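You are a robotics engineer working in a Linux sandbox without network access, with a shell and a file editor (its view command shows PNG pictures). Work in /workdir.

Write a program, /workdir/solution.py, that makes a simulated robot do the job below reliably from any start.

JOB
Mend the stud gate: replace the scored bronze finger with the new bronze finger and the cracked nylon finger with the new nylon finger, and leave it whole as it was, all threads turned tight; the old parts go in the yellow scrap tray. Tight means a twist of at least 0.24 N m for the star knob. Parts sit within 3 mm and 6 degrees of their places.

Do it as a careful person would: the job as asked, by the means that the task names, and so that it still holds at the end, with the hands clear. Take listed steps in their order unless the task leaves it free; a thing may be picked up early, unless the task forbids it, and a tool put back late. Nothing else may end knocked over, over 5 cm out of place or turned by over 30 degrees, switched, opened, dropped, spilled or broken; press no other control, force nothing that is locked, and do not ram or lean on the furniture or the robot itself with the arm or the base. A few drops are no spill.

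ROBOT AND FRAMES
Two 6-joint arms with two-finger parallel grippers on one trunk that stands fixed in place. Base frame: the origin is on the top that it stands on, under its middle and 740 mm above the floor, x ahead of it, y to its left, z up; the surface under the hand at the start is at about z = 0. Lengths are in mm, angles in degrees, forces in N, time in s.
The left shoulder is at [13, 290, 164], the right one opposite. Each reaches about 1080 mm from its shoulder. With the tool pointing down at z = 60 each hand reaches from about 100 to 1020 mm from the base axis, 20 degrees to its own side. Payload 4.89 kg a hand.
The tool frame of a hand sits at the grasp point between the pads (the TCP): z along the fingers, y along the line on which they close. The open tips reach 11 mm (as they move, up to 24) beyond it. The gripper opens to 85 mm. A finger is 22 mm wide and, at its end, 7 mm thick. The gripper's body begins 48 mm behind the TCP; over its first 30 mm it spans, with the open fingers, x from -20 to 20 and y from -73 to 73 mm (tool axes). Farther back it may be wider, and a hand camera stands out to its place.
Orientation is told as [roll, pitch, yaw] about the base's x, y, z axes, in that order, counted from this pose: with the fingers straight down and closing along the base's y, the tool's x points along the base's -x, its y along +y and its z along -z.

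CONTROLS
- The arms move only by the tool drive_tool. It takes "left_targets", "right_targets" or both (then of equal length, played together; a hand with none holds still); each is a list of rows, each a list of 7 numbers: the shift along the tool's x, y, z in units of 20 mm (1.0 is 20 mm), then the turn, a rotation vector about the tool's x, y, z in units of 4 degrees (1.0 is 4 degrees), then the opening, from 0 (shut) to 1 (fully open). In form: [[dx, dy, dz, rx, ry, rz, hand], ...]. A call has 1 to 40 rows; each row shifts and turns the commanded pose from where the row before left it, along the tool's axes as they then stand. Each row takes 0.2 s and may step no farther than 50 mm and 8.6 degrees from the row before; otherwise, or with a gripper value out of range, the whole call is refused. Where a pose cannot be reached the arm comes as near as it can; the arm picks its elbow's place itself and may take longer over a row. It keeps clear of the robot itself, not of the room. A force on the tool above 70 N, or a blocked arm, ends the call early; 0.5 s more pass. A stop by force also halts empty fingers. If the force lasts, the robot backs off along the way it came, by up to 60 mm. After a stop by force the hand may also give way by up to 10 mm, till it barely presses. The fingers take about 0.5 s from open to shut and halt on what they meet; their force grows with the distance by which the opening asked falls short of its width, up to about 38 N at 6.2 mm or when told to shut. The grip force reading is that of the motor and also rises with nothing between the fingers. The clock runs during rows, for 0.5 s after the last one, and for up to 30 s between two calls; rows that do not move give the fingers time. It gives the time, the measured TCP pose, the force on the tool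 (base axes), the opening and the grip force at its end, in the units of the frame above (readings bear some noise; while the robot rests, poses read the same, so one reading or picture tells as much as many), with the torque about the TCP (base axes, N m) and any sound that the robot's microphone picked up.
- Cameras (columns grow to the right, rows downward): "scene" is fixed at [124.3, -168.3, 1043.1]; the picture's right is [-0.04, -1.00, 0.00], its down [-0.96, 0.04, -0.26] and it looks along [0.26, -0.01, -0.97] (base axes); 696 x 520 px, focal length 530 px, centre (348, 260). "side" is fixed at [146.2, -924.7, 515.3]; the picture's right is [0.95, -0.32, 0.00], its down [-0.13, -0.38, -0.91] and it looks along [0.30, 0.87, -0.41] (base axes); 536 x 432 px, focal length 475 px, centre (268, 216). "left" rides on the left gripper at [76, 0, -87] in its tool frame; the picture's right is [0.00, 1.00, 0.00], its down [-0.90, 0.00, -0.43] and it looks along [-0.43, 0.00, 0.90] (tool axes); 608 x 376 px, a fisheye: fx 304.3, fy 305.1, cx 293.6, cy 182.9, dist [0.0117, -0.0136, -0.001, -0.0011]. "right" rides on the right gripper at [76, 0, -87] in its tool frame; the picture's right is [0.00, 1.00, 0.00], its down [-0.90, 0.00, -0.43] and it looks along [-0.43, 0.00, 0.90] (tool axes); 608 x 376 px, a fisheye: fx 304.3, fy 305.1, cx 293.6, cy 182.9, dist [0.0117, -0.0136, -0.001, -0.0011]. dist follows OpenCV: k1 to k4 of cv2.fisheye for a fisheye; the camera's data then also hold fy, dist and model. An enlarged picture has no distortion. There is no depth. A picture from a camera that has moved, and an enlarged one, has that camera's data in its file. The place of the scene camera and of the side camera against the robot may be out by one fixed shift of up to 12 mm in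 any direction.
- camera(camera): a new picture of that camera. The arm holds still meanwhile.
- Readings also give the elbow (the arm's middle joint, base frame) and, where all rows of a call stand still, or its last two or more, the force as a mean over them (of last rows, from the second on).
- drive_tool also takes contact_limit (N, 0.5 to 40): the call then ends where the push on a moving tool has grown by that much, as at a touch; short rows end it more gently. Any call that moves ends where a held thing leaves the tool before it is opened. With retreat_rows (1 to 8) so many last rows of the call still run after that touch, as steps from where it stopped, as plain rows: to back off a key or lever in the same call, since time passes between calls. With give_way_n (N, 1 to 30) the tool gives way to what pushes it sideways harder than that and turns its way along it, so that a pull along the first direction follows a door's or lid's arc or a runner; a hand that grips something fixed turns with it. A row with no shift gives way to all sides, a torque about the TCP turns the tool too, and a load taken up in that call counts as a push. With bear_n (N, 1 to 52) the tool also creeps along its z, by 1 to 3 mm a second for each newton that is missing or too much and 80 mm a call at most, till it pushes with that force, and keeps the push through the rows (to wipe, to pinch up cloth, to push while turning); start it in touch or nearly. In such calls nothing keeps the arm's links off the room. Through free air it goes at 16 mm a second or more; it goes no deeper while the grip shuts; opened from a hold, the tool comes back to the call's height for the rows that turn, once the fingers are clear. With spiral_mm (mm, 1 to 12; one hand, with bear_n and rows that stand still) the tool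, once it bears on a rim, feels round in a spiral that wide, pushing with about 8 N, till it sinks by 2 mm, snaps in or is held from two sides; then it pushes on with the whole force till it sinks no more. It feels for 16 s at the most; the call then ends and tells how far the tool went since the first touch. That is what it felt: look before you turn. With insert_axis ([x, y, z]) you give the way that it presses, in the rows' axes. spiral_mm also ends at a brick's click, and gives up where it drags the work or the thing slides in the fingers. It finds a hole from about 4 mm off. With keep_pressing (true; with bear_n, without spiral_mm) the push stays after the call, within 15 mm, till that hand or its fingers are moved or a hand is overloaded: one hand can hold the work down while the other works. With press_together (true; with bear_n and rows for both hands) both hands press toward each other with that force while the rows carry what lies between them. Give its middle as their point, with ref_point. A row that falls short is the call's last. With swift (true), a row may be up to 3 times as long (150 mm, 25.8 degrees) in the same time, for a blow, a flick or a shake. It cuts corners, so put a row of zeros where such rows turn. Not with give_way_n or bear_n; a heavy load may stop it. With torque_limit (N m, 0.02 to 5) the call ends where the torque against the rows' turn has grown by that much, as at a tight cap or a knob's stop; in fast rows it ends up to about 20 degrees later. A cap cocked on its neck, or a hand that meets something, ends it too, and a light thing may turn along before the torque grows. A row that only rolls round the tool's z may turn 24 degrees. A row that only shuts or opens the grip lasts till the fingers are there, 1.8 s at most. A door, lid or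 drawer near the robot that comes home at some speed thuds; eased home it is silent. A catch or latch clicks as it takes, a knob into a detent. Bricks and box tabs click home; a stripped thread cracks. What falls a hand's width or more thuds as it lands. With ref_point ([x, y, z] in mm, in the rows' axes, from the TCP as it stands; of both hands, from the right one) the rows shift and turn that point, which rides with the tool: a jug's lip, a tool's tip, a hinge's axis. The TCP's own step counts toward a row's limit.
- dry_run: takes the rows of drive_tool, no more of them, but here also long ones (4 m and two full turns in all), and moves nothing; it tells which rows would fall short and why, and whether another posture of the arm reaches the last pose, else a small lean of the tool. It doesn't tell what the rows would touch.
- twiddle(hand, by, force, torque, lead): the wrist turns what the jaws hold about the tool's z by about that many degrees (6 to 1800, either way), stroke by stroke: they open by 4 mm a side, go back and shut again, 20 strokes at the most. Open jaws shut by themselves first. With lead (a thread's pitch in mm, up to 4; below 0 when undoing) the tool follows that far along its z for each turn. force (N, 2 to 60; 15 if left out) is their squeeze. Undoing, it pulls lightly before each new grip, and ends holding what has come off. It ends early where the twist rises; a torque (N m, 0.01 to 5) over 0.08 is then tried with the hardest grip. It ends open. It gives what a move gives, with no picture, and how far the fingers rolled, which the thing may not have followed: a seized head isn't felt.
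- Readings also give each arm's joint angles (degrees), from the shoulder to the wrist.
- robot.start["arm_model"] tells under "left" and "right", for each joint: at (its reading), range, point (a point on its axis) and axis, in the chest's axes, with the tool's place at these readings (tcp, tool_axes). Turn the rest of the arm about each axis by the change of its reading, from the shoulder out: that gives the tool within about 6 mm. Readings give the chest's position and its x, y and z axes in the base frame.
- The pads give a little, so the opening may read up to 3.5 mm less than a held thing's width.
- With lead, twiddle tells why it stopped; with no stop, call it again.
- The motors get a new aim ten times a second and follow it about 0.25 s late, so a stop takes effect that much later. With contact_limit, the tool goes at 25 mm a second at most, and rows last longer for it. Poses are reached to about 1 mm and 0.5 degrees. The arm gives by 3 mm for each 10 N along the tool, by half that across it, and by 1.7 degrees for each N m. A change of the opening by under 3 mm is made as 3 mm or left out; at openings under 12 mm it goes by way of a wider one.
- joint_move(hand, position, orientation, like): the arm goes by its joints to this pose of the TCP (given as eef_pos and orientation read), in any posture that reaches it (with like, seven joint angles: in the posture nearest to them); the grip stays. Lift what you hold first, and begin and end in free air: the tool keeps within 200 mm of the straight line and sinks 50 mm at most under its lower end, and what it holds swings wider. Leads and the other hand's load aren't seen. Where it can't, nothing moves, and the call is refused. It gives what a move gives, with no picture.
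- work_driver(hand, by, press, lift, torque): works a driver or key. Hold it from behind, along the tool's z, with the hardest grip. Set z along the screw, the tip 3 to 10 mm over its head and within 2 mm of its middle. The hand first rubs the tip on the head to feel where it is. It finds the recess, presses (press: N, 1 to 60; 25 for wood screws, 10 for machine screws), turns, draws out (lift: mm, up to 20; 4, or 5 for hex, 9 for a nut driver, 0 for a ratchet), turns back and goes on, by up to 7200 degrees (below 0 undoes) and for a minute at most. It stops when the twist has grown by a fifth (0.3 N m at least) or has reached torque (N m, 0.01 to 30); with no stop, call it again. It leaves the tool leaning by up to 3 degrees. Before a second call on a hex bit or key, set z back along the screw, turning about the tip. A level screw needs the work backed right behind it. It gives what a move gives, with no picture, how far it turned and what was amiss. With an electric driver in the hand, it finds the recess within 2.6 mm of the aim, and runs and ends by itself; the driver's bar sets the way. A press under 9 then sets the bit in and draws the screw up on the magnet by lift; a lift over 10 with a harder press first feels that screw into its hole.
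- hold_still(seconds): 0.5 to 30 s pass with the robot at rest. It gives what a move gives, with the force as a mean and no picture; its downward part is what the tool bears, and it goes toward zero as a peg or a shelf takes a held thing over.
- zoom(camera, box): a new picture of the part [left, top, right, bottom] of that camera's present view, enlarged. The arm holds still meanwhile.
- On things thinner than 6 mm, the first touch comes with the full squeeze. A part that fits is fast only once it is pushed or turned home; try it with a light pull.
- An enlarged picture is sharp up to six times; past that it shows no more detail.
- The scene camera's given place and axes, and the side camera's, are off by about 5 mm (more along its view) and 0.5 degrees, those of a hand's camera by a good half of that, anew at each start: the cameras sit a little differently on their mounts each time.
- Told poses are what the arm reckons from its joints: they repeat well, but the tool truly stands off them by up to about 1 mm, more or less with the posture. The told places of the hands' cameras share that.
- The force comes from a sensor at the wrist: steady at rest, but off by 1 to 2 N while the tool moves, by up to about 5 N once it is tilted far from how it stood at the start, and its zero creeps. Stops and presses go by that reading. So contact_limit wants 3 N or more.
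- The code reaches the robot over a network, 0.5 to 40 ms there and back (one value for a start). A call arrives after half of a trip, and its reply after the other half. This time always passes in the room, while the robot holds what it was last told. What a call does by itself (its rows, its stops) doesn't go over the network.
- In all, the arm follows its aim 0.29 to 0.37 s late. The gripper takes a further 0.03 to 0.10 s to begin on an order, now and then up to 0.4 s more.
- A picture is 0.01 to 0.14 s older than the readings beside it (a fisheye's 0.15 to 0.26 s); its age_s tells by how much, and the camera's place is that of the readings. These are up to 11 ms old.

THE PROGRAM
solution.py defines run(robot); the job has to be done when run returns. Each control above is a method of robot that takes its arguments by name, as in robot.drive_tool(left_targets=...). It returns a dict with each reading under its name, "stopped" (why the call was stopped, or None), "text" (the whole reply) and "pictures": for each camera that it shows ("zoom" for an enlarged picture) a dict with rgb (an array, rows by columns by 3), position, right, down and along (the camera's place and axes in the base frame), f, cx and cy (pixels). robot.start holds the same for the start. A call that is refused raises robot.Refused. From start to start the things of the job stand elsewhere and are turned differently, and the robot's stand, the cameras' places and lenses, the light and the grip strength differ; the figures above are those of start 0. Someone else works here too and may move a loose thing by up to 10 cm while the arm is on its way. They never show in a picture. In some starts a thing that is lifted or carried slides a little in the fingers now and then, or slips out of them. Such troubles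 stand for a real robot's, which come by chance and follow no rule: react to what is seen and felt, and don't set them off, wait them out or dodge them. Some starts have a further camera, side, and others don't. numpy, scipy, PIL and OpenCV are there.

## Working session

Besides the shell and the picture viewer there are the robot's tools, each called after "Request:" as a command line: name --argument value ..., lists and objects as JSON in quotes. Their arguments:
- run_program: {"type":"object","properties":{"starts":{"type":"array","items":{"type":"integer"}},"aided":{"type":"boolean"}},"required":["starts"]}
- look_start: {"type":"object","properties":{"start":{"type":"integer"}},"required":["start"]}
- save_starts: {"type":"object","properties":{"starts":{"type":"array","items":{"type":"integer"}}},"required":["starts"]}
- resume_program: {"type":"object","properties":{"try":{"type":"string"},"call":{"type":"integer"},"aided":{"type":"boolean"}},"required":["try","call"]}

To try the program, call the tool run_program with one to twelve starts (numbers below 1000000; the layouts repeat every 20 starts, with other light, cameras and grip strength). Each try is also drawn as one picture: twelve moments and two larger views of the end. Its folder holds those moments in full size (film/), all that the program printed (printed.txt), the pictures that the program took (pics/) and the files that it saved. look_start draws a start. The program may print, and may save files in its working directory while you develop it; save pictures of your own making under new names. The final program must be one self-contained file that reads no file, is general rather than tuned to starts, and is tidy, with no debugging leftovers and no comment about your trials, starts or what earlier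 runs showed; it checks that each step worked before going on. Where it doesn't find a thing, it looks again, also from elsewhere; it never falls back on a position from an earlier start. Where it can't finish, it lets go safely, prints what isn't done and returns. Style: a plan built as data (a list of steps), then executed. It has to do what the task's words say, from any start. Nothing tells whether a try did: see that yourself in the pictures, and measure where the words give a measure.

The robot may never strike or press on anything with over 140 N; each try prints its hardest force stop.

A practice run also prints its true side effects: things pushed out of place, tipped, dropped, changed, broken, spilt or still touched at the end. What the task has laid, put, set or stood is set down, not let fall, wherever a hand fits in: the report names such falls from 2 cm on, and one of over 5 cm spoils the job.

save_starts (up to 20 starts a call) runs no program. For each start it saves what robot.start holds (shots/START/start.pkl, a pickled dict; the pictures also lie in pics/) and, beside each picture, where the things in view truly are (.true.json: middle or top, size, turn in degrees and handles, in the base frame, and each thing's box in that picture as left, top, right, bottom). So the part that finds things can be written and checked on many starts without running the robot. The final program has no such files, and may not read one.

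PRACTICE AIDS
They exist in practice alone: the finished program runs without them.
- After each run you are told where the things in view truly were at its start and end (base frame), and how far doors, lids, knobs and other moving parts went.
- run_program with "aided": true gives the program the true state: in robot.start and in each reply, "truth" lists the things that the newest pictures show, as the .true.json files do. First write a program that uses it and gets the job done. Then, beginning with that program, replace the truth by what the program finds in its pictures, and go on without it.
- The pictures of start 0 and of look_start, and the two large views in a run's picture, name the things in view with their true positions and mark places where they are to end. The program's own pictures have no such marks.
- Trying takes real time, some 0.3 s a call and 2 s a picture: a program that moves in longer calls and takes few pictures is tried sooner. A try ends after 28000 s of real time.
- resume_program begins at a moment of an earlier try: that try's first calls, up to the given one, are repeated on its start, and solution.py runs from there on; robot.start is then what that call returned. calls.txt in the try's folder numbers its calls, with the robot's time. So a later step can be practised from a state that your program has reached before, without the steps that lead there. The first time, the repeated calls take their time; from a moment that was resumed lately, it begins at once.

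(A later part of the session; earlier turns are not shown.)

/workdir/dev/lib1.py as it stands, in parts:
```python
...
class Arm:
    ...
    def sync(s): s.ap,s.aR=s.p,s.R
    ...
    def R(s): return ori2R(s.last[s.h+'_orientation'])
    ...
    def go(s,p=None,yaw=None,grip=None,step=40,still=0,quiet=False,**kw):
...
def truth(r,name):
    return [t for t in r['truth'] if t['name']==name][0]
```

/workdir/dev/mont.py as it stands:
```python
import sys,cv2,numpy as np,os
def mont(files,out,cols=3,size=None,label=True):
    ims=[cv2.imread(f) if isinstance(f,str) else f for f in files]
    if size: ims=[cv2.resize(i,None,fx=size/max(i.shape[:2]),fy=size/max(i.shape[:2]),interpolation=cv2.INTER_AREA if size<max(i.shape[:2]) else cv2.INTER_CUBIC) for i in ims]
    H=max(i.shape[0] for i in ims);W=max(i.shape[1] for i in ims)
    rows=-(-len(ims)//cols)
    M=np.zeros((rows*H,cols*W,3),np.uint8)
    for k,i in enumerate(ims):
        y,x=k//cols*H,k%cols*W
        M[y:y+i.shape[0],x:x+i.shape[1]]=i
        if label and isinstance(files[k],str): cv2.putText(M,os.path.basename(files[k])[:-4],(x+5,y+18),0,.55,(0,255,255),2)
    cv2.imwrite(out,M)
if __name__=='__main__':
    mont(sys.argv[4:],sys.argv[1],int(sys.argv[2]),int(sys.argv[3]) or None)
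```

Request:
run_program --starts '[0,1,2,3,4,5]' --aided true

```text
start 0: the program ran to its end; ended at 105 s after 76 calls; force stops 0; side effects: none; picture: runs/008_start0/film.png
truly, at the start (base frame, mm): new bronze finger middle [286.0, 42.0, 10.0], turned -103.0 degrees; new nylon finger middle [421.0, 129.0, 10.0], turned 147.0 degrees; gate cover middle [330.0, -80.0, 48.0], turned -90.0 degrees; star knob middle [330.0, -80.0, 72.0], turned -90.0 degrees; scored bronze finger middle [320.0, -54.0, 40.0], turned -90.0 degrees; cracked nylon finger middle [320.0, -106.0, 40.0], turned -90.0 degrees; gate scrap top [345.0, -285.0, 4.0], turned -90.0 degrees; stud gate leaflet middle [639.0, -188.0, 133.0], turned -82.0 degrees; orange valve middle [385.0, -485.0, 24.0], turned -89.0 degrees; tape measure middle [470.0, 343.0, 33.0], turned -85.0 degrees; red valve middle [385.0, -543.0, 24.0], turned -87.0 degrees; yellow valve middle [385.0, -601.0, 24.0], turned -85.0 degrees; yellow scrap tray middle [345.0, -285.0, 15.0], turned -90.0 degrees; valve island leaflet middle [584.0, -830.0, 133.0], turned -90.0 degrees
truly, at the end (base frame, mm): new bronze finger middle [349.0, 40.0, 10.0], turned -104.0 degrees; new nylon finger middle [421.0, 129.0, 10.0], turned 147.0 degrees; gate cover middle [330.0, -80.0, 48.0], turned -90.0 degrees; star knob middle [330.0, -80.0, 72.0], turned -90.0 degrees; scored bronze finger middle [320.0, -54.0, 40.0], turned -90.0 degrees; cracked nylon finger middle [320.0, -106.0, 40.0], turned -90.0 degrees; gate scrap top [345.0, -285.0, 4.0], turned -90.0 degrees; torch middle [130.0, 183.0, 22.0], turned -100.0 degrees; stud gate leaflet middle [639.0, -188.0, 133.0], turned -82.0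 degrees; tape measure middle [470.0, 343.0, 33.0], turned -85.0 degrees; yellow scrap tray middle [345.0, -285.0, 15.0], turned -90.0 degrees; orange valve middle [385.0, -485.0, 24.0], turned -89.0 degrees; red valve middle [385.0, -543.0, 24.0], turned -87.0 degrees; yellow valve middle [385.0, -601.0, 24.0], turned -85.0 degrees
nylon 21.5 [-8, 0, 23]y0t0 [-8, 0, 23]y0t0 [-8, 0, 22]y0t0 [-8, 0, 23]y0t0 [-8, 0, 22]y0t0 [-8, 0, 23]y0t0 32.6
bronz 38.2 [-8, 0, 23]y-0t0 [-7, 0, 23]y0t0 [-8, 0, 23]y0t0 [-8, 0, 23]y0t0 [-7, 0, 23]y-0t0 [-7, 0, 23]y0t0 33.2
nylon 56.6 [-8, 0, 23]y0t0 [-8, 0, 23]y0t0 [-8, 0, 23]y0t0 [-8, 0, 23]y0t0 [-8, 0, 23]y0t0 [-8, 1, 23]y0t0 33.0
LOST [277.7  43.9  55. ] 65.4 [277.1, 44.3, 54.4] [-0.1, 0.1, -12.9] F [0.2, 0.6, -1.1] T [-0.07, -0.02, 0.01] op 0.0 31.1  []
{'name': 'new bronze finger', 'centre': [349.0, 41.0, 10.0], 'size': [16.0, 105.0, 20.0], 'yaw': -104.0, 'tilt': 0, 'foot_top_z': [0.0, 20.0]}
bronz 67.9 [-71, 13, 23]y-1t0 [-71, 13, 44]y-1t0
nylon 86.4 [-8, 0, 23]y0t0 [-9, 0, 23]y0t0 [-9, 0, 23]y0t0 [-9, 0, 23]y0t0 [-8, 0, 23]y0t0 [-8, 0, 23]y0t0 33.1
bronz 103.3 [-8, 0, 23]y-0t0 [-8, 0, 23]y-0t0 [-8, 0, 23]y-0t0 [-8, 0, 23]y-0t0 [-8, -1, 23]y-0t0 [-8, 0, 23]y-0t0 33.3

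start 1: the program ran to its end; ended at 106 s after 80 calls; force stops 0; side effects: none; picture: runs/008_start1/film.png
truly, at the start (base frame, mm): new bronze finger middle [281.0, 23.0, 10.0], turned 177.0 degrees; new nylon finger middle [229.0, -86.0, 10.0], turned 96.0 degrees; gate cover middle [330.0, -180.0, 48.0], turned -90.0 degrees; star knob middle [330.0, -180.0, 72.0], turned -90.0 degrees; scored bronze finger middle [321.0, -154.0, 40.0], turned -90.0 degrees; cracked nylon finger middle [321.0, -206.0, 40.0], turned -90.0 degrees; gate scrap top [345.0, -385.0, 4.0], turned -90.0 degrees; orange valve middle [385.0, -585.0, 24.0], turned -89.0 degrees; stud gate leaflet middle [588.0, -296.0, 133.0], turned -82.0 degrees; red valve middle [385.0, -643.0, 24.0], turned -87.0 degrees; tape measure middle [470.0, 243.0, 33.0], turned -85.0 degrees; white valve middle [263.0, -585.0, 24.0], turned -95.0 degrees; yellow scrap tray middle [345.0, -385.0, 15.0], turned -90.0 degrees; green valve middle [263.0, -643.0, 24.0], turned -93.0 degrees; yellow valve middle [385.0, -701.0, 24.0], turned -85.0 degrees; blue valve middle [263.0, -701.0, 24.0], turned -91.0 degrees
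truly, at the end (base frame, mm): new bronze finger middle [283.0, 22.0, 10.0], turned 177.0 degrees; new nylon finger middle [230.0, -89.0, 10.0], turned 96.0 degrees; gate cover middle [330.0, -180.0, 48.0], turned -90.0 degrees; star knob middle [330.0, -180.0, 72.0], turned -90.0 degrees; scored bronze finger middle [321.0, -154.0, 40.0], turned -90.0 degrees; cracked nylon finger middle [321.0, -206.0, 40.0], turned -90.0 degrees; gate scrap top [345.0, -385.0, 4.0], turned -90.0 degrees; torch middle [130.0, 83.0, 22.0], turned -100.0 degrees; tape measure middle [470.0, 243.0, 33.0], turned -85.0 degrees; orange valve middle [385.0, -585.0, 24.0], turned -89.0 degrees; red valve middle [385.0, -643.0, 24.0], turned -87.0 degrees; white valve middle [263.0, -585.0, 24.0], turned -95.0 degrees; yellow scrap tray middle [345.0, -385.0, 15.0], turned -90.0 degrees; green valve middle [263.0, -643.0, 24.0], turned -93.0 degrees; yellow valve middle [385.0, -701.0, 24.0], turned -85.0 degrees; stud gate leaflet middle [588.0, -296.0, 133.0], turned -82.0 degrees
nylon 20.6 [-8, 1, 22]y-0t1 [-8, 1, 22]y-0t1 [-8, 1, 22]y-0t1 [-7, 0, 22]y-0t0 [-8, 1, 22]y-0t0 [-8, 0, 22]y-0t0 31.8
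bronz 37.5 [-8, 0, 23]y0t0 [-9, 0, 23]y0t0 [-8, 0, 23]y0t0 [-9, 0, 23]y0t0 [-9, 0, 23]y-0t0 [-8, 0, 23]y0t0 33.1
nylon 54.9 [-8, 1, 23]y-0t0 [-9, 1, 23]y-0t0 [-9, 1, 23]y-0t0 [-8, 0, 23]y-0t0 [-8, 1, 23]y-0t0 [-9, 0, 23]y-0t0 32.9
bronz 71.4 [-9, 0, 24]y-0t0 [-9, 0, 24]y-0t0 [-9, 0, 23]y-0t0 [-9, 0, 23]y-0t0 [-9, 0, 25]y-0t2 [-8, 0, 27]y-0t5 40.7
nylon 88.2 [-9, 0, 23]y-0t0 [-9, 0, 23]y-0t0 [-9, 0, 24]y-0t0 [-9, 0, 23]y0t0 [-9, 1, 23]y0t0 [-9, 1, 23]y-0t0 33.3
bronz 104.7 [-9, -1, 23]y-0t0 [-9, 0, 23]y-0t0 [-9, 0, 23]y-0t0 [-9, 0, 23]y0t0 [-9, 0, 23]y-0t0 [-9, 0, 23]y-0t0 33.3

start 2: the program ran to its end; ended at 102 s after 80 calls; force stops 0; side effects: none; picture: runs/008_start2/film.png
truly, at the start (base frame, mm): new bronze finger middle [340.0, 182.0, 10.0], turned 126.0 degrees; new nylon finger middle [333.0, 44.0, 10.0], turned 81.0 degrees; gate cover middle [280.0, -130.0, 48.0], turned -90.0 degrees; star knob middle [280.0, -130.0, 72.0], turned -90.0 degrees; scored bronze finger middle [271.0, -104.0, 40.0], turned -90.0 degrees; cracked nylon finger middle [271.0, -156.0, 40.0], turned -90.0 degrees; gate scrap top [295.0, -335.0, 4.0], turned -90.0 degrees; stud gate leaflet middle [584.0, -64.0, 133.0], turned -86.0 degrees; tape measure middle [420.0, 293.0, 33.0], turned -85.0 degrees; orange valve middle [335.0, -535.0, 24.0], turned -89.0 degrees; red valve middle [335.0, -593.0, 24.0], turned -87.0 degrees; yellow valve middle [335.0, -651.0, 24.0], turned -85.0 degrees
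truly, at the end (base frame, mm): new bronze finger middle [340.0, 182.0, 10.0], turned 126.0 degrees; new nylon finger middle [335.0, 43.0, 10.0], turned 81.0 degrees; gate cover middle [280.0, -130.0, 48.0], turned -90.0 degrees; star knob middle [280.0, -130.0, 72.0], turned -90.0 degrees; scored bronze finger middle [271.0, -104.0, 40.0], turned -90.0 degrees; cracked nylon finger middle [271.0, -156.0, 40.0], turned -90.0 degrees; gate scrap top [295.0, -335.0, 4.0], turned -90.0 degrees; tape measure middle [420.0, 293.0, 33.0], turned -85.0 degrees; torch middle [80.0, 133.0, 22.0], turned -100.0 degrees; stud gate leaflet middle [584.0, -64.0, 133.0], turned -86.0 degrees; orange valve middle [335.0, -535.0, 24.0], turned -89.0 degrees; red valve middle [335.0, -593.0, 24.0], turned -87.0 degrees; yellow valve middle [335.0, -651.0, 24.0], turned -85.0 degrees
nylon 20.1 [-8, 0, 24]y0t0 [-8, 0, 24]y0t0 [-8, 0, 23]y0t0 [-9, 0, 23]y0t0 [-8, 0, 23]y0t0 [-9, 0, 23]y0t0 33.9
bronz 37.1 [-8, 0, 23]y0t0 [-8, 0, 23]y0t0 [-8, 0, 22]y0t0 [-9, 1, 23]y0t0 [-8, 1, 23]y0t0 [-8, 0, 22]y0t0 32.6
nylon 52.3 [-9, 0, 23]y0t0 [-9, 1, 23]y0t0 [-9, 0, 23]y0t0 [-9, 0, 23]y0t0 [-9, 0, 22]y0t0 [-8, 0, 23]y0t0 32.8
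bronz 68.7 [-9, 0, 23]y0t0 [-8, 0, 23]y0t0 [-9, 0, 23]y0t0 [-9, 1, 23]y0t0 [-9, 0, 23]y0t0 [-9, 0, 23]y0t0 33.0
nylon 84.2 [-8, 0, 23]y0t0 [-8, 0, 23]y0t0 [-9, 0, 23]y0t0 [-8, 0, 23]y0t0 [-8, 0, 22]y0t0 [-8, 0, 22]y0t0 32.9
bronz 101.2 [-9, 0, 23]y0t0 [-9, 0, 23]y0t0 [-10, 0, 23]y0t0 [-9, 0, 23]y0t0 [-9, 0, 23]y0t0 [-9, 0, 22]y0t0 33.0

start 3: the program ran to its end; ended at 92 s after 72 calls; force stops 0; side effects: none; picture: runs/008_start3/film.png
truly, at the start (base frame, mm): new bronze finger middle [400.0, 55.0, 10.0], turned 57.0 degrees; new nylon finger middle [238.0, 96.0, 10.0], turned -44.0 degrees; gate cover middle [330.0, -80.0, 48.0], turned -90.0 degrees; star knob middle [330.0, -80.0, 72.0], turned -90.0 degrees; scored bronze finger middle [320.0, -54.0, 40.0], turned -90.0 degrees; cracked nylon finger middle [320.0, -106.0, 40.0], turned -90.0 degrees; gate scrap top [345.0, -285.0, 4.0], turned -90.0 degrees; stud gate leaflet middle [628.0, -13.0, 133.0], turned -87.0 degrees; orange valve middle [385.0, -485.0, 24.0], turned -89.0 degrees; tape measure middle [470.0, 343.0, 33.0], turned -85.0 degrees; yellow scrap tray middle [345.0, -285.0, 15.0], turned -90.0 degrees; red valve middle [385.0, -543.0, 24.0], turned -87.0 degrees; yellow valve middle [385.0, -601.0, 24.0], turned -85.0 degrees
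truly, at the end (base frame, mm): new bronze finger middle [398.0, 52.0, 10.0], turned 57.0 degrees; new nylon finger middle [289.0, 84.0, 10.0], turned -30.0 degrees; gate cover middle [330.0, -80.0, 48.0], turned -90.0 degrees; star knob middle [330.0, -80.0, 72.0], turned -90.0 degrees; scored bronze finger middle [320.0, -54.0, 40.0], turned -90.0 degrees; cracked nylon finger middle [320.0, -106.0, 40.0], turned -90.0 degrees; gate scrap top [345.0, -285.0, 4.0], turned -90.0 degrees; stud gate leaflet middle [628.0, -13.0, 133.0], turned -87.0 degrees; tape measure middle [470.0, 343.0, 33.0], turned -85.0 degrees; torch middle [130.0, 183.0, 22.0], turned -100.0 degrees; yellow scrap tray middle [345.0, -285.0, 15.0], turned -90.0 degrees; orange valve middle [385.0, -485.0, 24.0], turned -89.0 degrees; red valve middle [385.0, -543.0, 24.0], turned -87.0 degrees; yellow valve middle [385.0, -601.0, 24.0], turned -85.0 degrees
LOST [232.1  89.9  55. ] 9.1 [232.6, 89.6, 55.0] [0.1, -0.1, 45.9] F [0.1, 0.1, -0.2] T [0.01, 0.03, -0.03] op 0.0 31.8  []
{'name': 'new nylon finger', 'centre': [288.0, 84.0, 10.0], 'size': [16.0, 105.0, 20.0], 'yaw': -30.0, 'tilt': 0, 'foot_top_z': [0.0, 20.0]}
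nylon 11.6 [-35, -45, 22]y14t0 [-34, -44, 45]y14t0
bronz 28.6 [9, 0, 23]y0t0 [9, 1, 23]y0t0 [9, 0, 23]y0t0 [8, 0, 23]y0t0 [8, 0, 23]y0t0 [8, 0, 25]y0t3 37.6
nylon 45.8 [-9, 0, 23]y0t0 [-9, 0, 23]y0t0 [-8, 0, 23]y0t0 [-9, 0, 23]y0t0 [-9, 0, 23]y0t0 [-9, 1, 23]y0t0 33.1
LOST [407.2  52.5  55. ] 54.2 [407.0, 52.8, 55.4] [0.0, 0.0, -31.8] F [0.5, -0.5, -0.9] T [0.09, 0.09, -0.01] op 0.0 35.7 stopped in row 3 (left hand): the held thing left the tool;  []
{'name': 'new bronze finger', 'centre': [398.0, 52.0, 10.0], 'size': [16.0, 105.0, 20.0], 'yaw': 57.0, 'tilt': 0, 'foot_top_z': [0.0, 20.0]}
bronz 56.7 [8, 0, 23]y-0t0 [7, -5, 45]y-1t0
nylon 73.9 [-8, 0, 23]y-0t0 [-8, 0, 23]y-0t0 [-8, 0, 23]y-0t0 [-9, 0, 23]y-0t0 [-8, 0, 24]y-0t0 [-8, 0, 24]y-0t0 33.0
bronz 90.9 [9, 0, 23]y-0t0 [8, 0, 23]y-0t0 [10, 0, 23]y-0t0 [10, 0, 24]y-0t0 [10, 0, 23]y-0t0 [9, 0, 23]y-0t0 32.9

start 4: the program ran to its end; ended at 100 s after 79 calls; force stops 0; side effects: none; picture: runs/008_start4/film.png
truly, at the start (base frame, mm): new bronze finger middle [418.0, 157.0, 10.0], turned 81.0 degrees; new nylon finger middle [382.0, -11.0, 10.0], turned 110.0 degrees; gate cover middle [330.0, -130.0, 48.0], turned -90.0 degrees; star knob middle [330.0, -130.0, 72.0], turned -90.0 degrees; scored bronze finger middle [321.0, -104.0, 40.0], turned -90.0 degrees; cracked nylon finger middle [321.0, -156.0, 40.0], turned -90.0 degrees; gate scrap top [345.0, -335.0, 4.0], turned -90.0 degrees; orange valve middle [385.0, -535.0, 24.0], turned -89.0 degrees; red valve middle [385.0, -593.0, 24.0], turned -87.0 degrees; yellow valve middle [385.0, -651.0, 24.0], turned -85.0 degrees; tape measure middle [470.0, 293.0, 33.0], turned -85.0 degrees; stud gate leaflet middle [646.0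, -220.0, 133.0], turned -97.0 degrees; valve island leaflet middle [584.0, -880.0, 133.0], turned -90.0 degrees; yellow scrap tray middle [345.0, -335.0, 15.0], turned -90.0 degrees; white valve middle [263.0, -535.0, 24.0], turned -95.0 degrees; green valve middle [263.0, -593.0, 24.0], turned -93.0 degrees
truly, at the end (base frame, mm): new bronze finger middle [366.0, 75.0, 10.0], turned 76.0 degrees; new nylon finger middle [382.0, -11.0, 10.0], turned 110.0 degrees; gate cover middle [330.0, -130.0, 48.0], turned -90.0 degrees; star knob middle [330.0, -130.0, 72.0], turned -90.0 degrees; scored bronze finger middle [321.0, -104.0, 40.0], turned -90.0 degrees; cracked nylon finger middle [321.0, -156.0, 40.0], turned -90.0 degrees; gate scrap top [345.0, -335.0, 4.0], turned -90.0 degrees; tape measure middle [470.0, 293.0, 33.0], turned -85.0 degrees; torch middle [130.0, 133.0, 22.0], turned -100.0 degrees; orange valve middle [385.0, -535.0, 24.0], turned -89.0 degrees; red valve middle [385.0, -593.0, 24.0], turned -87.0 degrees; yellow valve middle [385.0, -651.0, 24.0], turned -85.0 degrees; stud gate leaflet middle [646.0, -220.0, 133.0], turned -97.0 degrees; valve island leaflet middle [584.0, -880.0, 133.0], turned -90.0 degrees; yellow scrap tray middle [345.0, -335.0, 15.0], turned -90.0 degrees; white valve middle [263.0, -535.0, 24.0], turned -95.0 degrees
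nylon 20.2 [-8, 0, 22]y-0t0 [-9, 0, 23]y-0t0 [-8, 0, 22]y-0t0 [-8, -1, 22]y-0t0 [-8, -1, 23]y-0t0 [-8, -1, 23]y-0t0 32.4
bronz 37.7 [-9, -1, 24]y-0t0 [-9, 0, 23]y-0t0 [-9, 0, 24]y-0t0 [-9, -1, 24]y-0t0 [-9, -1, 24]y-0t0 [-9, 0, 23]y-0t0 33.9
nylon 52.5 [-8, 0, 23]y0t0 [-8, 0, 23]y0t0 [-9, 0, 23]y0t0 [-8, 0, 23]y0t0 [-9, -1, 23]y0t0 [-8, 0, 23]y0t0 33.2
bronz 68.9 [-9, 0, 23]y0t0 [-9, -1, 23]y-0t0 [-8, 0, 23]y-0t0 [-8, -1, 23]y-0t0 [-8, -1, 27]y-0t3 [-9, 0, 26]y-0t3 38.8
nylon 83.9 [-8, 0, 23]y0t0 [-9, 0, 23]y0t0 [-9, -1, 24]y0t0 [-8, -1, 23]y0t0 [-9, 0, 23]y0t0 [-9, 0, 23]y0t0 33.2
LOST [425.4 156.7 105. ] 96.6 [403.2, 121.0, 104.8] [0.2, 0.2, 171.0] F [0.3, -0.3, -1.0] T [0.04, 0.05, 0.0] op 0.0 29.0 stopped in row 7 (left hand): the held thing left the tool;  []
{'name': 'new bronze finger', 'centre': [366.0, 75.0, 10.0], 'size': [16.0, 105.0, 20.0], 'yaw': 76.0, 'tilt': 0, 'foot_top_z': [0.0, 20.0]}
bronz 99.1 [-8, 0, 23]y0t0 [-8, -1, 23]y0t0 [-8, -1, 23]y0t0 [-9, 0, 23]y0t0 [-30, 51, 95]y-5t0

start 5: the program ran to its end; ended at 95 s after 77 calls; force stops 1, the hardest at 70 N; side effects: none; picture: runs/008_start5/film.png
truly, at the start (base frame, mm): new bronze finger middle [351.0, 26.0, 10.0], turned 90.0 degrees; new nylon finger middle [400.0, 177.0, 10.0], turned 123.0 degrees; gate cover middle [330.0, -80.0, 48.0], turned -90.0 degrees; star knob middle [330.0, -80.0, 72.0], turned -90.0 degrees; scored bronze finger middle [321.0, -54.0, 40.0], turned -90.0 degrees; cracked nylon finger middle [321.0, -106.0, 40.0], turned -90.0 degrees; gate scrap top [345.0, -285.0, 4.0], turned -90.0 degrees; yellow scrap tray middle [345.0, -285.0, 15.0], turned -90.0 degrees; stud gate leaflet middle [580.0, 32.0, 133.0], turned -87.0 degrees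; orange valve middle [385.0, -485.0, 24.0], turned -89.0 degrees; tape measure middle [469.0, 343.0, 33.0], turned -85.0 degrees; red valve middle [385.0, -543.0, 24.0], turned -87.0 degrees; white valve middle [263.0, -485.0, 24.0], turned -95.0 degrees; yellow valve middle [385.0, -601.0, 24.0], turned -85.0 degrees; green valve middle [263.0, -543.0, 24.0], turned -93.0 degrees
truly, at the end (base frame, mm): new bronze finger middle [347.0, 21.0, 10.0], turned 77.0 degrees; new nylon finger middle [400.0, 178.0, 10.0], turned 123.0 degrees; gate cover middle [330.0, -80.0, 48.0], turned -90.0 degrees; star knob middle [330.0, -80.0, 72.0], turned -90.0 degrees; scored bronze finger middle [321.0, -54.0, 40.0], turned -90.0 degrees; cracked nylon finger middle [321.0, -106.0, 40.0], turned -90.0 degrees; gate scrap top [345.0, -285.0, 4.0], turned -90.0 degrees; stud gate leaflet middle [580.0, 32.0, 133.0], turned -87.0 degrees; torch middle [130.0, 183.0, 22.0], turned -100.0 degrees; yellow scrap tray middle [345.0, -285.0, 15.0], turned -90.0 degrees; orange valve middle [385.0, -485.0, 24.0], turned -89.0 degrees; tape measure middle [469.0, 343.0, 33.0], turned -85.0 degrees; red valve middle [385.0, -543.0, 24.0], turned -87.0 degrees; white valve middle [263.0, -485.0, 24.0], turned -95.0 degrees; yellow valve middle [385.0, -601.0, 24.0], turned -85.0 degrees; green valve middle [263.0, -543.0, 24.0], turned -93.0 degrees
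nylon 21.4 [-8, 0, 23]y-0t0 [-9, -1, 23]y-0t0 [-8, 0, 23]y-0t0 [-8, 0, 23]y-0t0 [-9, 0, 24]y-0t0 [-8, -1, 23]y-0t0 33.3
bronz 36.2 [-8, 0, 23]y0t0 [-9, 0, 23]y0t0 [-8, 0, 23]y0t0 [-9, 0, 23]y0t0 [-9, 0, 22]y0t0 [-9, 0, 23]y0t0 32.6
nylon 52.6 [-9, 0, 23]y0t0 [-9, 0, 22]y0t0 [-8, 0, 23]y0t0 [-8, 0, 23]y0t0 [-8, 0, 23]y0t0 [-9, 0, 22]y0t0 33.0
LOST [359.5  26.  105. ] 60.4 [359.5, 25.9, 105.1] [-0.1, 0.0, -179.8] F [-0.2, 0.2, -0.9] T [-0.03, -0.02, -0.02] op 0.0 27.2 stopped in row 4 (left hand): the held thing left the tool;  []
{'name': 'new bronze finger', 'centre': [348.0, 20.0, 10.0], 'size': [16.0, 105.0, 20.0], 'yaw': 77.0, 'tilt': 0, 'foot_top_z': [0.0, 20.0]}
bronz 62.9 [-8, 0, 23]y-0t1 [-8, 0, 23]y-0t1 [-12, 6, 95]y-13t0
nylon 79.3 [-9, 0, 24]y0t0 [-8, -1, 24]y0t0 [-8, -1, 23]y0t0 [-8, 0, 23]y0t0 [-8, -1, 24]y0t0 [-8, -1, 24]y0t0 33.4
bronz 93.7 [-9, -1, 26]y0t0 [-9, -1, 26]y0t1 [-10, 0, 26]y0t1 [-9, -1, 26]y0t1 [-10, 0, 25]y0t0 [-10, 0, 26]y0t0 35.9
```

```bash
cd /workdir && cat dev/lib1.py > solution.py; cat >> solution.py <<'EOF'
def run(robot):
    LOG=open('log.txt','w')
    def P(*x): print(*x,file=LOG,flush=True)
    a=Arm(robot,'left'); go=lambda *x,**k: a.go(*x,quiet=True,**k)
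    go([380,120,330]); G=np.array(truth(robot.camera(camera='scene'),'gate cover')['centre']); G[2]=0
    def T(name):
        for c in ('left','scene'):
            r=robot.camera(camera=c)
            if any(t['name']==name for t in r['truth']): return truth(r,name)
    def rel(name):
        ts=[t for t in a.last.get('truth',[]) if t['name']==name]
        if not ts: return '?'
        t=ts[0]; d=np.round(a.R.T@(np.array(t['centre'])-a.p)).astype(int); return f"{d[0]},{d[2]}t{t['tilt']}"
    go(G+[0,0,130],0,55); T('star knob'); go(G+[0,0,84])
    a.last=robot.twiddle(hand='left',by=-1800,force=20,torque=1.0,lead=-1.25)
    a.last=robot.twiddle(hand='left',by=-720,force=20,torque=1.0,lead=-1.25); a.sync(); a.grip=0
    def cycle(name,park,yaw,zg,zc,op,n,first):
        for k in range(n):
            if not(first and k==0):
                t=T(name)
                if t is None or t['tilt']>5 or t['foot_top_z'][0]>2: P('stuck',t); return
                c=np.array(t['centre']); yaw=(t['yaw']+180)%180-180 if 'cover' in name else 0
                go([c[0],c[1],120],yaw,op); go([c[0],c[1],zg]); go(grip=0,still=2)
            log=[rel(name)];t0=a.last['time_s']; c=a.p
            for p in ([c[0],c[1],zc],G+[0,0,zc],[*park,zc],[*park,zg+12]):
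                if a.last['left_opening']<5: P('missed',T(name)); break
                go(p,step=20); log.append(rel(name))
                if a.last['left_opening']<5 or a.last['stopped']:
                    at=a.p-G; a.last=robot.hold_still(seconds=2); t=T(name); P('LOST at',at.round(),'dt',round(a.last['time_s']-2-t0,1),t and (np.array(t['centre'])-G,t['yaw'],t['tilt'],t['foot_top_z'])); break
            else:
                go([*park,zg-8],step=4,contact_limit=5); go(grip=op)
            P(name,a.last['time_s'],*log); go([a.p[0],a.p[1],150])
    for n in ('new bronze finger','new nylon finger'): P(n,T(n)['centre'])
    cycle('star knob',G[:2]+[-160,-90],0,26,106,55,12,True)
    go(G+[0,0,130],-90,72); T('gate cover'); go(G+[0,0,61]); go(grip=0,still=2)
    cycle('gate cover',G[:2]+[-150,10],-90,23,99,72,12,True)
    if abs(G[1]+80)<5:
        for yaw in (0,90):
            go([330,-80,200],yaw,85 if yaw==0 else 16,still=3); robot.zoom(camera='side',box=[130,0,330,200])
EOF
```

```text
(no output)
```

Request:
run_program --starts '[0,3,4,5,7,9]' --aided true

```text
start 0: the program ran to its end; ended at 163 s after 29 calls; force stops 3, the hardest at 94 N; side effects: none; picture: runs/009_start0/film.png
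truly, at the start (base frame, mm): new bronze finger middle [286.0, 42.0, 10.0], turned -103.0 degrees; new nylon finger middle [421.0, 129.0, 10.0], turned 147.0 degrees; gate cover middle [330.0, -80.0, 48.0], turned -90.0 degrees; star knob middle [330.0, -80.0, 72.0], turned -90.0 degrees; scored bronze finger middle [320.0, -54.0, 40.0], turned -90.0 degrees; cracked nylon finger middle [320.0, -106.0, 40.0], turned -90.0 degrees; gate scrap top [345.0, -285.0, 4.0], turned -90.0 degrees; stud gate leaflet middle [639.0, -188.0, 133.0], turned -82.0 degrees; orange valve middle [385.0, -485.0, 24.0], turned -89.0 degrees; tape measure middle [470.0, 343.0, 33.0], turned -85.0 degrees; red valve middle [385.0, -543.0, 24.0], turned -87.0 degrees; yellow valve middle [385.0, -601.0, 24.0], turned -85.0 degrees; yellow scrap tray middle [345.0, -285.0, 15.0], turned -90.0 degrees; valve island leaflet middle [584.0, -830.0, 133.0], turned -90.0 degrees
truly, at the end (base frame, mm): new bronze finger middle [286.0, 42.0, 10.0], turned -103.0 degrees; new nylon finger middle [421.0, 129.0, 10.0], turned 147.0 degrees; gate cover middle [330.0, -80.0, 48.0], turned -90.0 degrees; star knob middle [330.0, -80.0, 77.0], turned -6.0 degrees; scored bronze finger middle [320.0, -54.0, 40.0], turned -90.0 degrees; cracked nylon finger middle [320.0, -106.0, 40.0], turned -90.0 degrees; gate scrap top [345.0, -285.0, 4.0], turned -90.0 degrees; yellow scrap tray middle [345.0, -285.0, 15.0], turned -90.0 degrees; stud gate leaflet middle [639.0, -188.0, 133.0], turned -82.0 degrees; torch middle [130.0, 183.0, 22.0], turned -100.0 degrees; orange valve middle [385.0, -485.0, 24.0], turned -89.0 degrees; red valve middle [385.0, -543.0, 24.0], turned -87.0 degrees; yellow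 valve middle [385.0, -601.0, 24.0], turned -85.0 degrees; valve island leaflet middle [584.0, -830.0, 133.0], turned -90.0 degrees

start 3: the program ran to its end; ended at 160 s after 29 calls; force stops 4, the hardest at 110 N; side effects: none; picture: runs/009_start3/film.png
truly, at the start (base frame, mm): new bronze finger middle [400.0, 55.0, 10.0], turned 57.0 degrees; new nylon finger middle [238.0, 96.0, 10.0], turned -44.0 degrees; gate cover middle [330.0, -80.0, 48.0], turned -90.0 degrees; star knob middle [330.0, -80.0, 72.0], turned -90.0 degrees; scored bronze finger middle [320.0, -54.0, 40.0], turned -90.0 degrees; cracked nylon finger middle [320.0, -106.0, 40.0], turned -90.0 degrees; gate scrap top [345.0, -285.0, 4.0], turned -90.0 degrees; stud gate leaflet middle [628.0, -13.0, 133.0], turned -87.0 degrees; orange valve middle [385.0, -485.0, 24.0], turned -89.0 degrees; tape measure middle [470.0, 343.0, 33.0], turned -85.0 degrees; yellow scrap tray middle [345.0, -285.0, 15.0], turned -90.0 degrees; red valve middle [385.0, -543.0, 24.0], turned -87.0 degrees; yellow valve middle [385.0, -601.0, 24.0], turned -85.0 degrees
truly, at the end (base frame, mm): new bronze finger middle [400.0, 55.0, 10.0], turned 57.0 degrees; new nylon finger middle [238.0, 96.0, 10.0], turned -44.0 degrees; gate cover middle [330.0, -80.0, 48.0], turned -90.0 degrees; star knob middle [330.0, -80.0, 77.0], turned -6.0 degrees; scored bronze finger middle [320.0, -54.0, 40.0], turned -90.0 degrees; cracked nylon finger middle [320.0, -106.0, 40.0], turned -90.0 degrees; gate scrap top [345.0, -285.0, 4.0], turned -90.0 degrees; yellow scrap tray middle [345.0, -285.0, 15.0], turned -90.0 degrees; stud gate leaflet middle [628.0, -13.0, 133.0], turned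 -87.0 degrees; torch middle [130.0, 183.0, 22.0], turned -100.0 degrees; orange valve middle [385.0, -485.0, 24.0], turned -89.0 degrees; red valve middle [385.0, -543.0, 24.0], turned -87.0 degrees; yellow valve middle [385.0, -601.0, 24.0], turned -85.0 degrees; white valve middle [263.0, -485.0, 24.0], turned -95.0 degrees

start 4: the program ran to its end; ended at 153 s after 26 calls; force stops 2, the hardest at 78 N; side effects: none; picture: runs/009_start4/film.png
truly, at the start (base frame, mm): new bronze finger middle [418.0, 157.0, 10.0], turned 81.0 degrees; new nylon finger middle [382.0, -11.0, 10.0], turned 110.0 degrees; gate cover middle [330.0, -130.0, 48.0], turned -90.0 degrees; star knob middle [330.0, -130.0, 72.0], turned -90.0 degrees; scored bronze finger middle [321.0, -104.0, 40.0], turned -90.0 degrees; cracked nylon finger middle [321.0, -156.0, 40.0], turned -90.0 degrees; gate scrap top [345.0, -335.0, 4.0], turned -90.0 degrees; orange valve middle [385.0, -535.0, 24.0], turned -89.0 degrees; red valve middle [385.0, -593.0, 24.0], turned -87.0 degrees; yellow valve middle [385.0, -651.0, 24.0], turned -85.0 degrees; tape measure middle [470.0, 293.0, 33.0], turned -85.0 degrees; stud gate leaflet middle [646.0, -220.0, 133.0], turned -97.0 degrees; valve island leaflet middle [584.0, -880.0, 133.0], turned -90.0 degrees; yellow scrap tray middle [345.0, -335.0, 15.0], turned -90.0 degrees; white valve middle [263.0, -535.0, 24.0], turned -95.0 degrees; green valve middle [263.0, -593.0, 24.0], turned -93.0 degrees
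truly, at the end (base frame, mm): new bronze finger middle [418.0, 157.0, 10.0], turned 81.0 degrees; new nylon finger middle [382.0, -11.0, 10.0], turned 110.0 degrees; gate cover middle [330.0, -130.0, 48.0], turned -90.0 degrees; star knob middle [330.0, -130.0, 77.0], turned 17.0 degrees; scored bronze finger middle [321.0, -104.0, 40.0], turned -90.0 degrees; cracked nylon finger middle [321.0, -156.0, 40.0], turned -90.0 degrees; gate scrap top [345.0, -335.0, 4.0], turned -90.0 degrees; yellow scrap tray middle [345.0, -335.0, 15.0], turned -90.0 degrees; orange valve middle [385.0, -535.0, 24.0], turned -89.0 degrees; stud gate leaflet middle [646.0, -220.0, 133.0], turned -97.0 degrees; red valve middle [385.0, -593.0, 24.0], turned -87.0 degrees; torch middle [130.0, 133.0, 22.0], turned -100.0 degrees; yellow valve middle [385.0, -651.0, 24.0], turned -85.0 degrees; valve island leaflet middle [584.0, -880.0, 133.0], turned -90.0 degrees; white valve middle [263.0, -535.0, 24.0], turned -95.0 degrees; green valve middle [263.0, -593.0, 24.0], turned -93.0 degrees

start 5: the program ran to its end; ended at 154 s after 29 calls; force stops 4, the hardest at 108 N; side effects: none; picture: runs/009_start5/film.png
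truly, at the start (base frame, mm): new bronze finger middle [351.0, 26.0, 10.0], turned 90.0 degrees; new nylon finger middle [400.0, 177.0, 10.0], turned 123.0 degrees; gate cover middle [330.0, -80.0, 48.0], turned -90.0 degrees; star knob middle [330.0, -80.0, 72.0], turned -90.0 degrees; scored bronze finger middle [321.0, -54.0, 40.0], turned -90.0 degrees; cracked nylon finger middle [321.0, -106.0, 40.0], turned -90.0 degrees; gate scrap top [345.0, -285.0, 4.0], turned -90.0 degrees; yellow scrap tray middle [345.0, -285.0, 15.0], turned -90.0 degrees; stud gate leaflet middle [580.0, 32.0, 133.0], turned -87.0 degrees; orange valve middle [385.0, -485.0, 24.0], turned -89.0 degrees; tape measure middle [469.0, 343.0, 33.0], turned -85.0 degrees; red valve middle [385.0, -543.0, 24.0], turned -87.0 degrees; white valve middle [263.0, -485.0, 24.0], turned -95.0 degrees; yellow valve middle [385.0, -601.0, 24.0], turned -85.0 degrees; green valve middle [263.0, -543.0, 24.0], turned -93.0 degrees
truly, at the end (base frame, mm): new bronze finger middle [351.0, 26.0, 10.0], turned 90.0 degrees; new nylon finger middle [400.0, 177.0, 10.0], turned 123.0 degrees; gate cover middle [330.0, -80.0, 48.0], turned -90.0 degrees; star knob middle [330.0, -80.0, 77.0], turned -6.0 degrees; scored bronze finger middle [321.0, -54.0, 40.0], turned -90.0 degrees; cracked nylon finger middle [321.0, -106.0, 40.0], turned -90.0 degrees; gate scrap top [345.0, -285.0, 4.0], turned -90.0 degrees; yellow scrap tray middle [345.0, -285.0, 15.0], turned -90.0 degrees; stud gate leaflet middle [580.0, 32.0, 133.0], turned -87.0 degrees; orange valve middle [385.0, -485.0, 24.0], turned -89.0 degrees; torch middle [130.0, 183.0, 22.0], turned -100.0 degrees; red valve middle [385.0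, -543.0, 24.0], turned -87.0 degrees; white valve middle [263.0, -485.0, 24.0], turned -95.0 degrees; yellow valve middle [385.0, -601.0, 24.0], turned -85.0 degrees; green valve middle [263.0, -543.0, 24.0], turned -93.0 degrees

start 7: the program ran to its end; ended at 160 s after 29 calls; force stops 2, the hardest at 106 N; side effects: none; picture: runs/009_start7/film.png
truly, at the start (base frame, mm): new bronze finger middle [218.0, 61.0, 10.0], turned 98.0 degrees; new nylon finger middle [388.0, 58.0, 10.0], turned 105.0 degrees; gate cover middle [330.0, -80.0, 48.0], turned -90.0 degrees; star knob middle [330.0, -80.0, 72.0], turned -90.0 degrees; scored bronze finger middle [321.0, -54.0, 40.0], turned -90.0 degrees; cracked nylon finger middle [321.0, -106.0, 40.0], turned -90.0 degrees; gate scrap top [345.0, -285.0, 4.0], turned -90.0 degrees; stud gate leaflet middle [616.0, -22.0, 133.0], turned -98.0 degrees; orange valve middle [385.0, -485.0, 24.0], turned -89.0 degrees; red valve middle [385.0, -543.0, 24.0], turned -87.0 degrees; tape measure middle [469.0, 343.0, 33.0], turned -85.0 degrees; yellow valve middle [385.0, -601.0, 24.0], turned -85.0 degrees; yellow scrap tray middle [345.0, -285.0, 15.0], turned -90.0 degrees; white valve middle [263.0, -485.0, 24.0], turned -95.0 degrees; green valve middle [263.0, -543.0, 24.0], turned -93.0 degrees
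truly, at the end (base frame, mm): new bronze finger middle [218.0, 61.0, 10.0], turned 98.0 degrees; new nylon finger middle [388.0, 58.0, 10.0], turned 105.0 degrees; gate cover middle [330.0, -80.0, 48.0], turned -90.0 degrees; star knob middle [330.0, -80.0, 77.0], turned -17.0 degrees; scored bronze finger middle [321.0, -54.0, 40.0], turned -90.0 degrees; cracked nylon finger middle [321.0, -106.0, 40.0], turned -90.0 degrees; gate scrap top [345.0, -285.0, 4.0], turned -90.0 degrees; yellow scrap tray middle [345.0, -285.0, 15.0], turned -90.0 degrees; stud gate leaflet middle [616.0, -22.0, 133.0], turned -98.0 degrees; torch middle [130.0, 183.0, 22.0], turned -100.0 degrees; orange valve middle [385.0, -485.0, 24.0], turned -89.0 degrees; red valve middle [385.0, -543.0, 24.0], turned -87.0 degrees; yellow valve middle [385.0, -601.0, 24.0], turned -85.0 degrees; white valve middle [263.0, -485.0, 24.0], turned -95.0 degrees; green valve middle [263.0, -543.0, 24.0], turned -93.0 degrees

start 9: the program ran to its end; ended at 155 s after 29 calls; force stops 3, the hardest at 103 N; side effects: none; picture: runs/009_start9/film.png
truly, at the start (base frame, mm): new bronze finger middle [267.0, 200.0, 10.0], turned 128.0 degrees; new nylon finger middle [349.0, 58.0, 10.0], turned -133.0 degrees; gate cover middle [330.0, -80.0, 48.0], turned -90.0 degrees; star knob middle [330.0, -80.0, 72.0], turned -90.0 degrees; scored bronze finger middle [321.0, -54.0, 40.0], turned -90.0 degrees; cracked nylon finger middle [321.0, -106.0, 40.0], turned -90.0 degrees; gate scrap top [345.0, -285.0, 4.0], turned -90.0 degrees; stud gate leaflet middle [599.0, -128.0, 133.0], turned -99.0 degrees; tape measure middle [469.0, 343.0, 33.0], turned -85.0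 degrees; orange valve middle [385.0, -485.0, 24.0], turned -89.0 degrees; yellow scrap tray middle [345.0, -285.0, 15.0], turned -90.0 degrees; red valve middle [385.0, -543.0, 24.0], turned -87.0 degrees; yellow valve middle [385.0, -601.0, 24.0], turned -85.0 degrees
truly, at the end (base frame, mm): new bronze finger middle [267.0, 200.0, 10.0], turned 128.0 degrees; new nylon finger middle [349.0, 58.0, 10.0], turned -133.0 degrees; gate cover middle [330.0, -80.0, 48.0], turned -90.0 degrees; star knob middle [330.0, -80.0, 77.0], turned -7.0 degrees; scored bronze finger middle [321.0, -54.0, 40.0], turned -90.0 degrees; cracked nylon finger middle [321.0, -106.0, 40.0], turned -90.0 degrees; gate scrap top [345.0, -285.0, 4.0], turned -90.0 degrees; yellow scrap tray middle [345.0, -285.0, 15.0], turned -90.0 degrees; stud gate leaflet middle [599.0, -128.0, 133.0], turned -99.0 degrees; torch middle [130.0, 183.0, 22.0], turned -100.0 degrees; orange valve middle [385.0, -485.0, 24.0], turned -89.0 degrees; red valve middle [385.0, -543.0, 24.0], turned -87.0 degrees; yellow valve middle [385.0, -601.0, 24.0], turned -85.0 degrees
```

```bash
cd /workdir; for d in runs/009_start*; do echo == $d; grep -v '^new' $d/log.txt | awk '/LOST|stuck|missed/{print;next} {n++; if ($0 ~ /t[2-9]|t[1-9][0-9]/) print} END{print n" cycles"}' | cut -c1-200; done
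```

```text
== runs/009_start0
LOST at [ 1. -5. 96.] dt 4.0 (array([ 0.,  0., 77.]), -6.0, 0, [64.0, 90.0])
stuck {'name': 'star knob', 'centre': [330.0, -80.0, 77.0], 'size': [36.0, 34.0, 26.0], 'yaw': -6.0, 'tilt': 0, 'foot_top_z': [64.0, 90.0]}
LOST at [ 0.  1. 74.] dt 1.7 (array([ 0.,  0., 53.]), -90.0, 0, [43.0, 64.0])
stuck {'name': 'gate cover', 'centre': [330.0, -80.0, 48.0], 'size': [100.0, 52.0, 20.0], 'yaw': -90.0, 'tilt': 0, 'foot_top_z': [38.0, 59.0]}
2 cycles
== runs/009_start3
LOST at [ 0. -5. 96.] dt 4.0 (array([ 0.,  0., 77.]), -5.0, 0, [64.0, 90.0])
stuck {'name': 'star knob', 'centre': [330.0, -80.0, 77.0], 'size': [36.0, 34.0, 26.0], 'yaw': -5.0, 'tilt': 0, 'foot_top_z': [64.0, 90.0]}
LOST at [-0.  1. 73.] dt 1.7 (array([ 0.,  0., 53.]), -90.0, 0, [43.0, 63.0])
stuck {'name': 'gate cover', 'centre': [330.0, -80.0, 48.0], 'size': [100.0, 52.0, 20.0], 'yaw': -90.0, 'tilt': 0, 'foot_top_z': [38.0, 58.0]}
2 cycles
== runs/009_start4
LOST at [-0. -1. 95.] dt 4.1 (array([ 0.,  0., 77.]), 6.0, 0, [64.0, 90.0])
stuck {'name': 'star knob', 'centre': [330.0, -130.0, 77.0], 'size': [36.0, 34.0, 26.0], 'yaw': 6.0, 'tilt': 0, 'foot_top_z': [64.0, 90.0]}
LOST at [ -0.  -1. 104.] dt 2.4 (array([ 0.,  0., 48.]), -90.0, 0, [38.0, 59.0])
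stuck {'name': 'gate cover', 'centre': [330.0, -130.0, 48.0], 'size': [100.0, 52.0, 20.0], 'yaw': -90.0, 'tilt': 0, 'foot_top_z': [38.0, 59.0]}
2 cycles
== runs/009_start5
LOST at [ 1. -5. 97.] dt 3.8 (array([ 0.,  0., 77.]), -7.0, 0, [64.0, 90.0])
stuck {'name': 'star knob', 'centre': [330.0, -80.0, 77.0], 'size': [36.0, 34.0, 26.0], 'yaw': -7.0, 'tilt': 0, 'foot_top_z': [64.0, 90.0]}
LOST at [ 0.  1. 73.] dt 1.7 (array([ 0.,  0., 53.]), -90.0, 0, [43.0, 63.0])
stuck {'name': 'gate cover', 'centre': [330.0, -80.0, 54.0], 'size': [100.0, 52.0, 20.0], 'yaw': -90.0, 'tilt': 0, 'foot_top_z': [43.0, 64.0]}
2 cycles
== runs/009_start7
LOST at [ 0. -5. 97.] dt 4.0 (array([ 0.,  0., 77.]), -8.0, 0, [64.0, 90.0])
stuck {'name': 'star knob', 'centre': [330.0, -80.0, 77.0], 'size': [36.0, 34.0, 26.0], 'yaw': -7.0, 'tilt': 0, 'foot_top_z': [64.0, 90.0]}
LOST at [ -0.   0. 101.] dt 1.6 (array([ 0.,  0., 48.]), -90.0, 0, [38.0, 59.0])
stuck {'name': 'gate cover', 'centre': [330.0, -80.0, 48.0], 'size': [100.0, 52.0, 20.0], 'yaw': -90.0, 'tilt': 0, 'foot_top_z': [38.0, 59.0]}
2 cycles
== runs/009_start9
LOST at [ 0. -5. 96.] dt 3.9 (array([ 0.,  0., 77.]), -8.0, 0, [64.0, 90.0])
stuck {'name': 'star knob', 'centre': [330.0, -80.0, 77.0], 'size': [36.0, 34.0, 26.0], 'yaw': -7.0, 'tilt': 0, 'foot_top_z': [64.0, 90.0]}
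LOST at [ 0.  1. 75.] dt 1.7 (array([ 0.,  0., 53.]), -90.0, 0, [42.0, 63.0])
stuck {'name': 'gate cover', 'centre': [330.0, -80.0, 48.0], 'size': [100.0, 52.0, 20.0], 'yaw': -90.0, 'tilt': 0, 'foot_top_z': [38.0, 59.0]}
2 cycles
```

```bash
cd /workdir; grep twiddle runs/009_start0/calls.txt; P=runs/009_start3/pics; python3 dev/mont.py view/a.png 2 640 $(ls $P/*_zoom.png | tail -2); cat $(ls $P/*_zoom.json | tail -1)
```

```text
6 70.4 s twiddle
7 135.1 s twiddle
{"position": [43.5, -831.7, 486.3], "right": [0.9251, -0.3796, 0.0], "down": [-0.1509, -0.3678, -0.9176], "along": [0.3483, 0.8489, -0.3975], "f": 1003.3, "cx": 350.1, "cy": 466.6, "age_s": 0.04}
```

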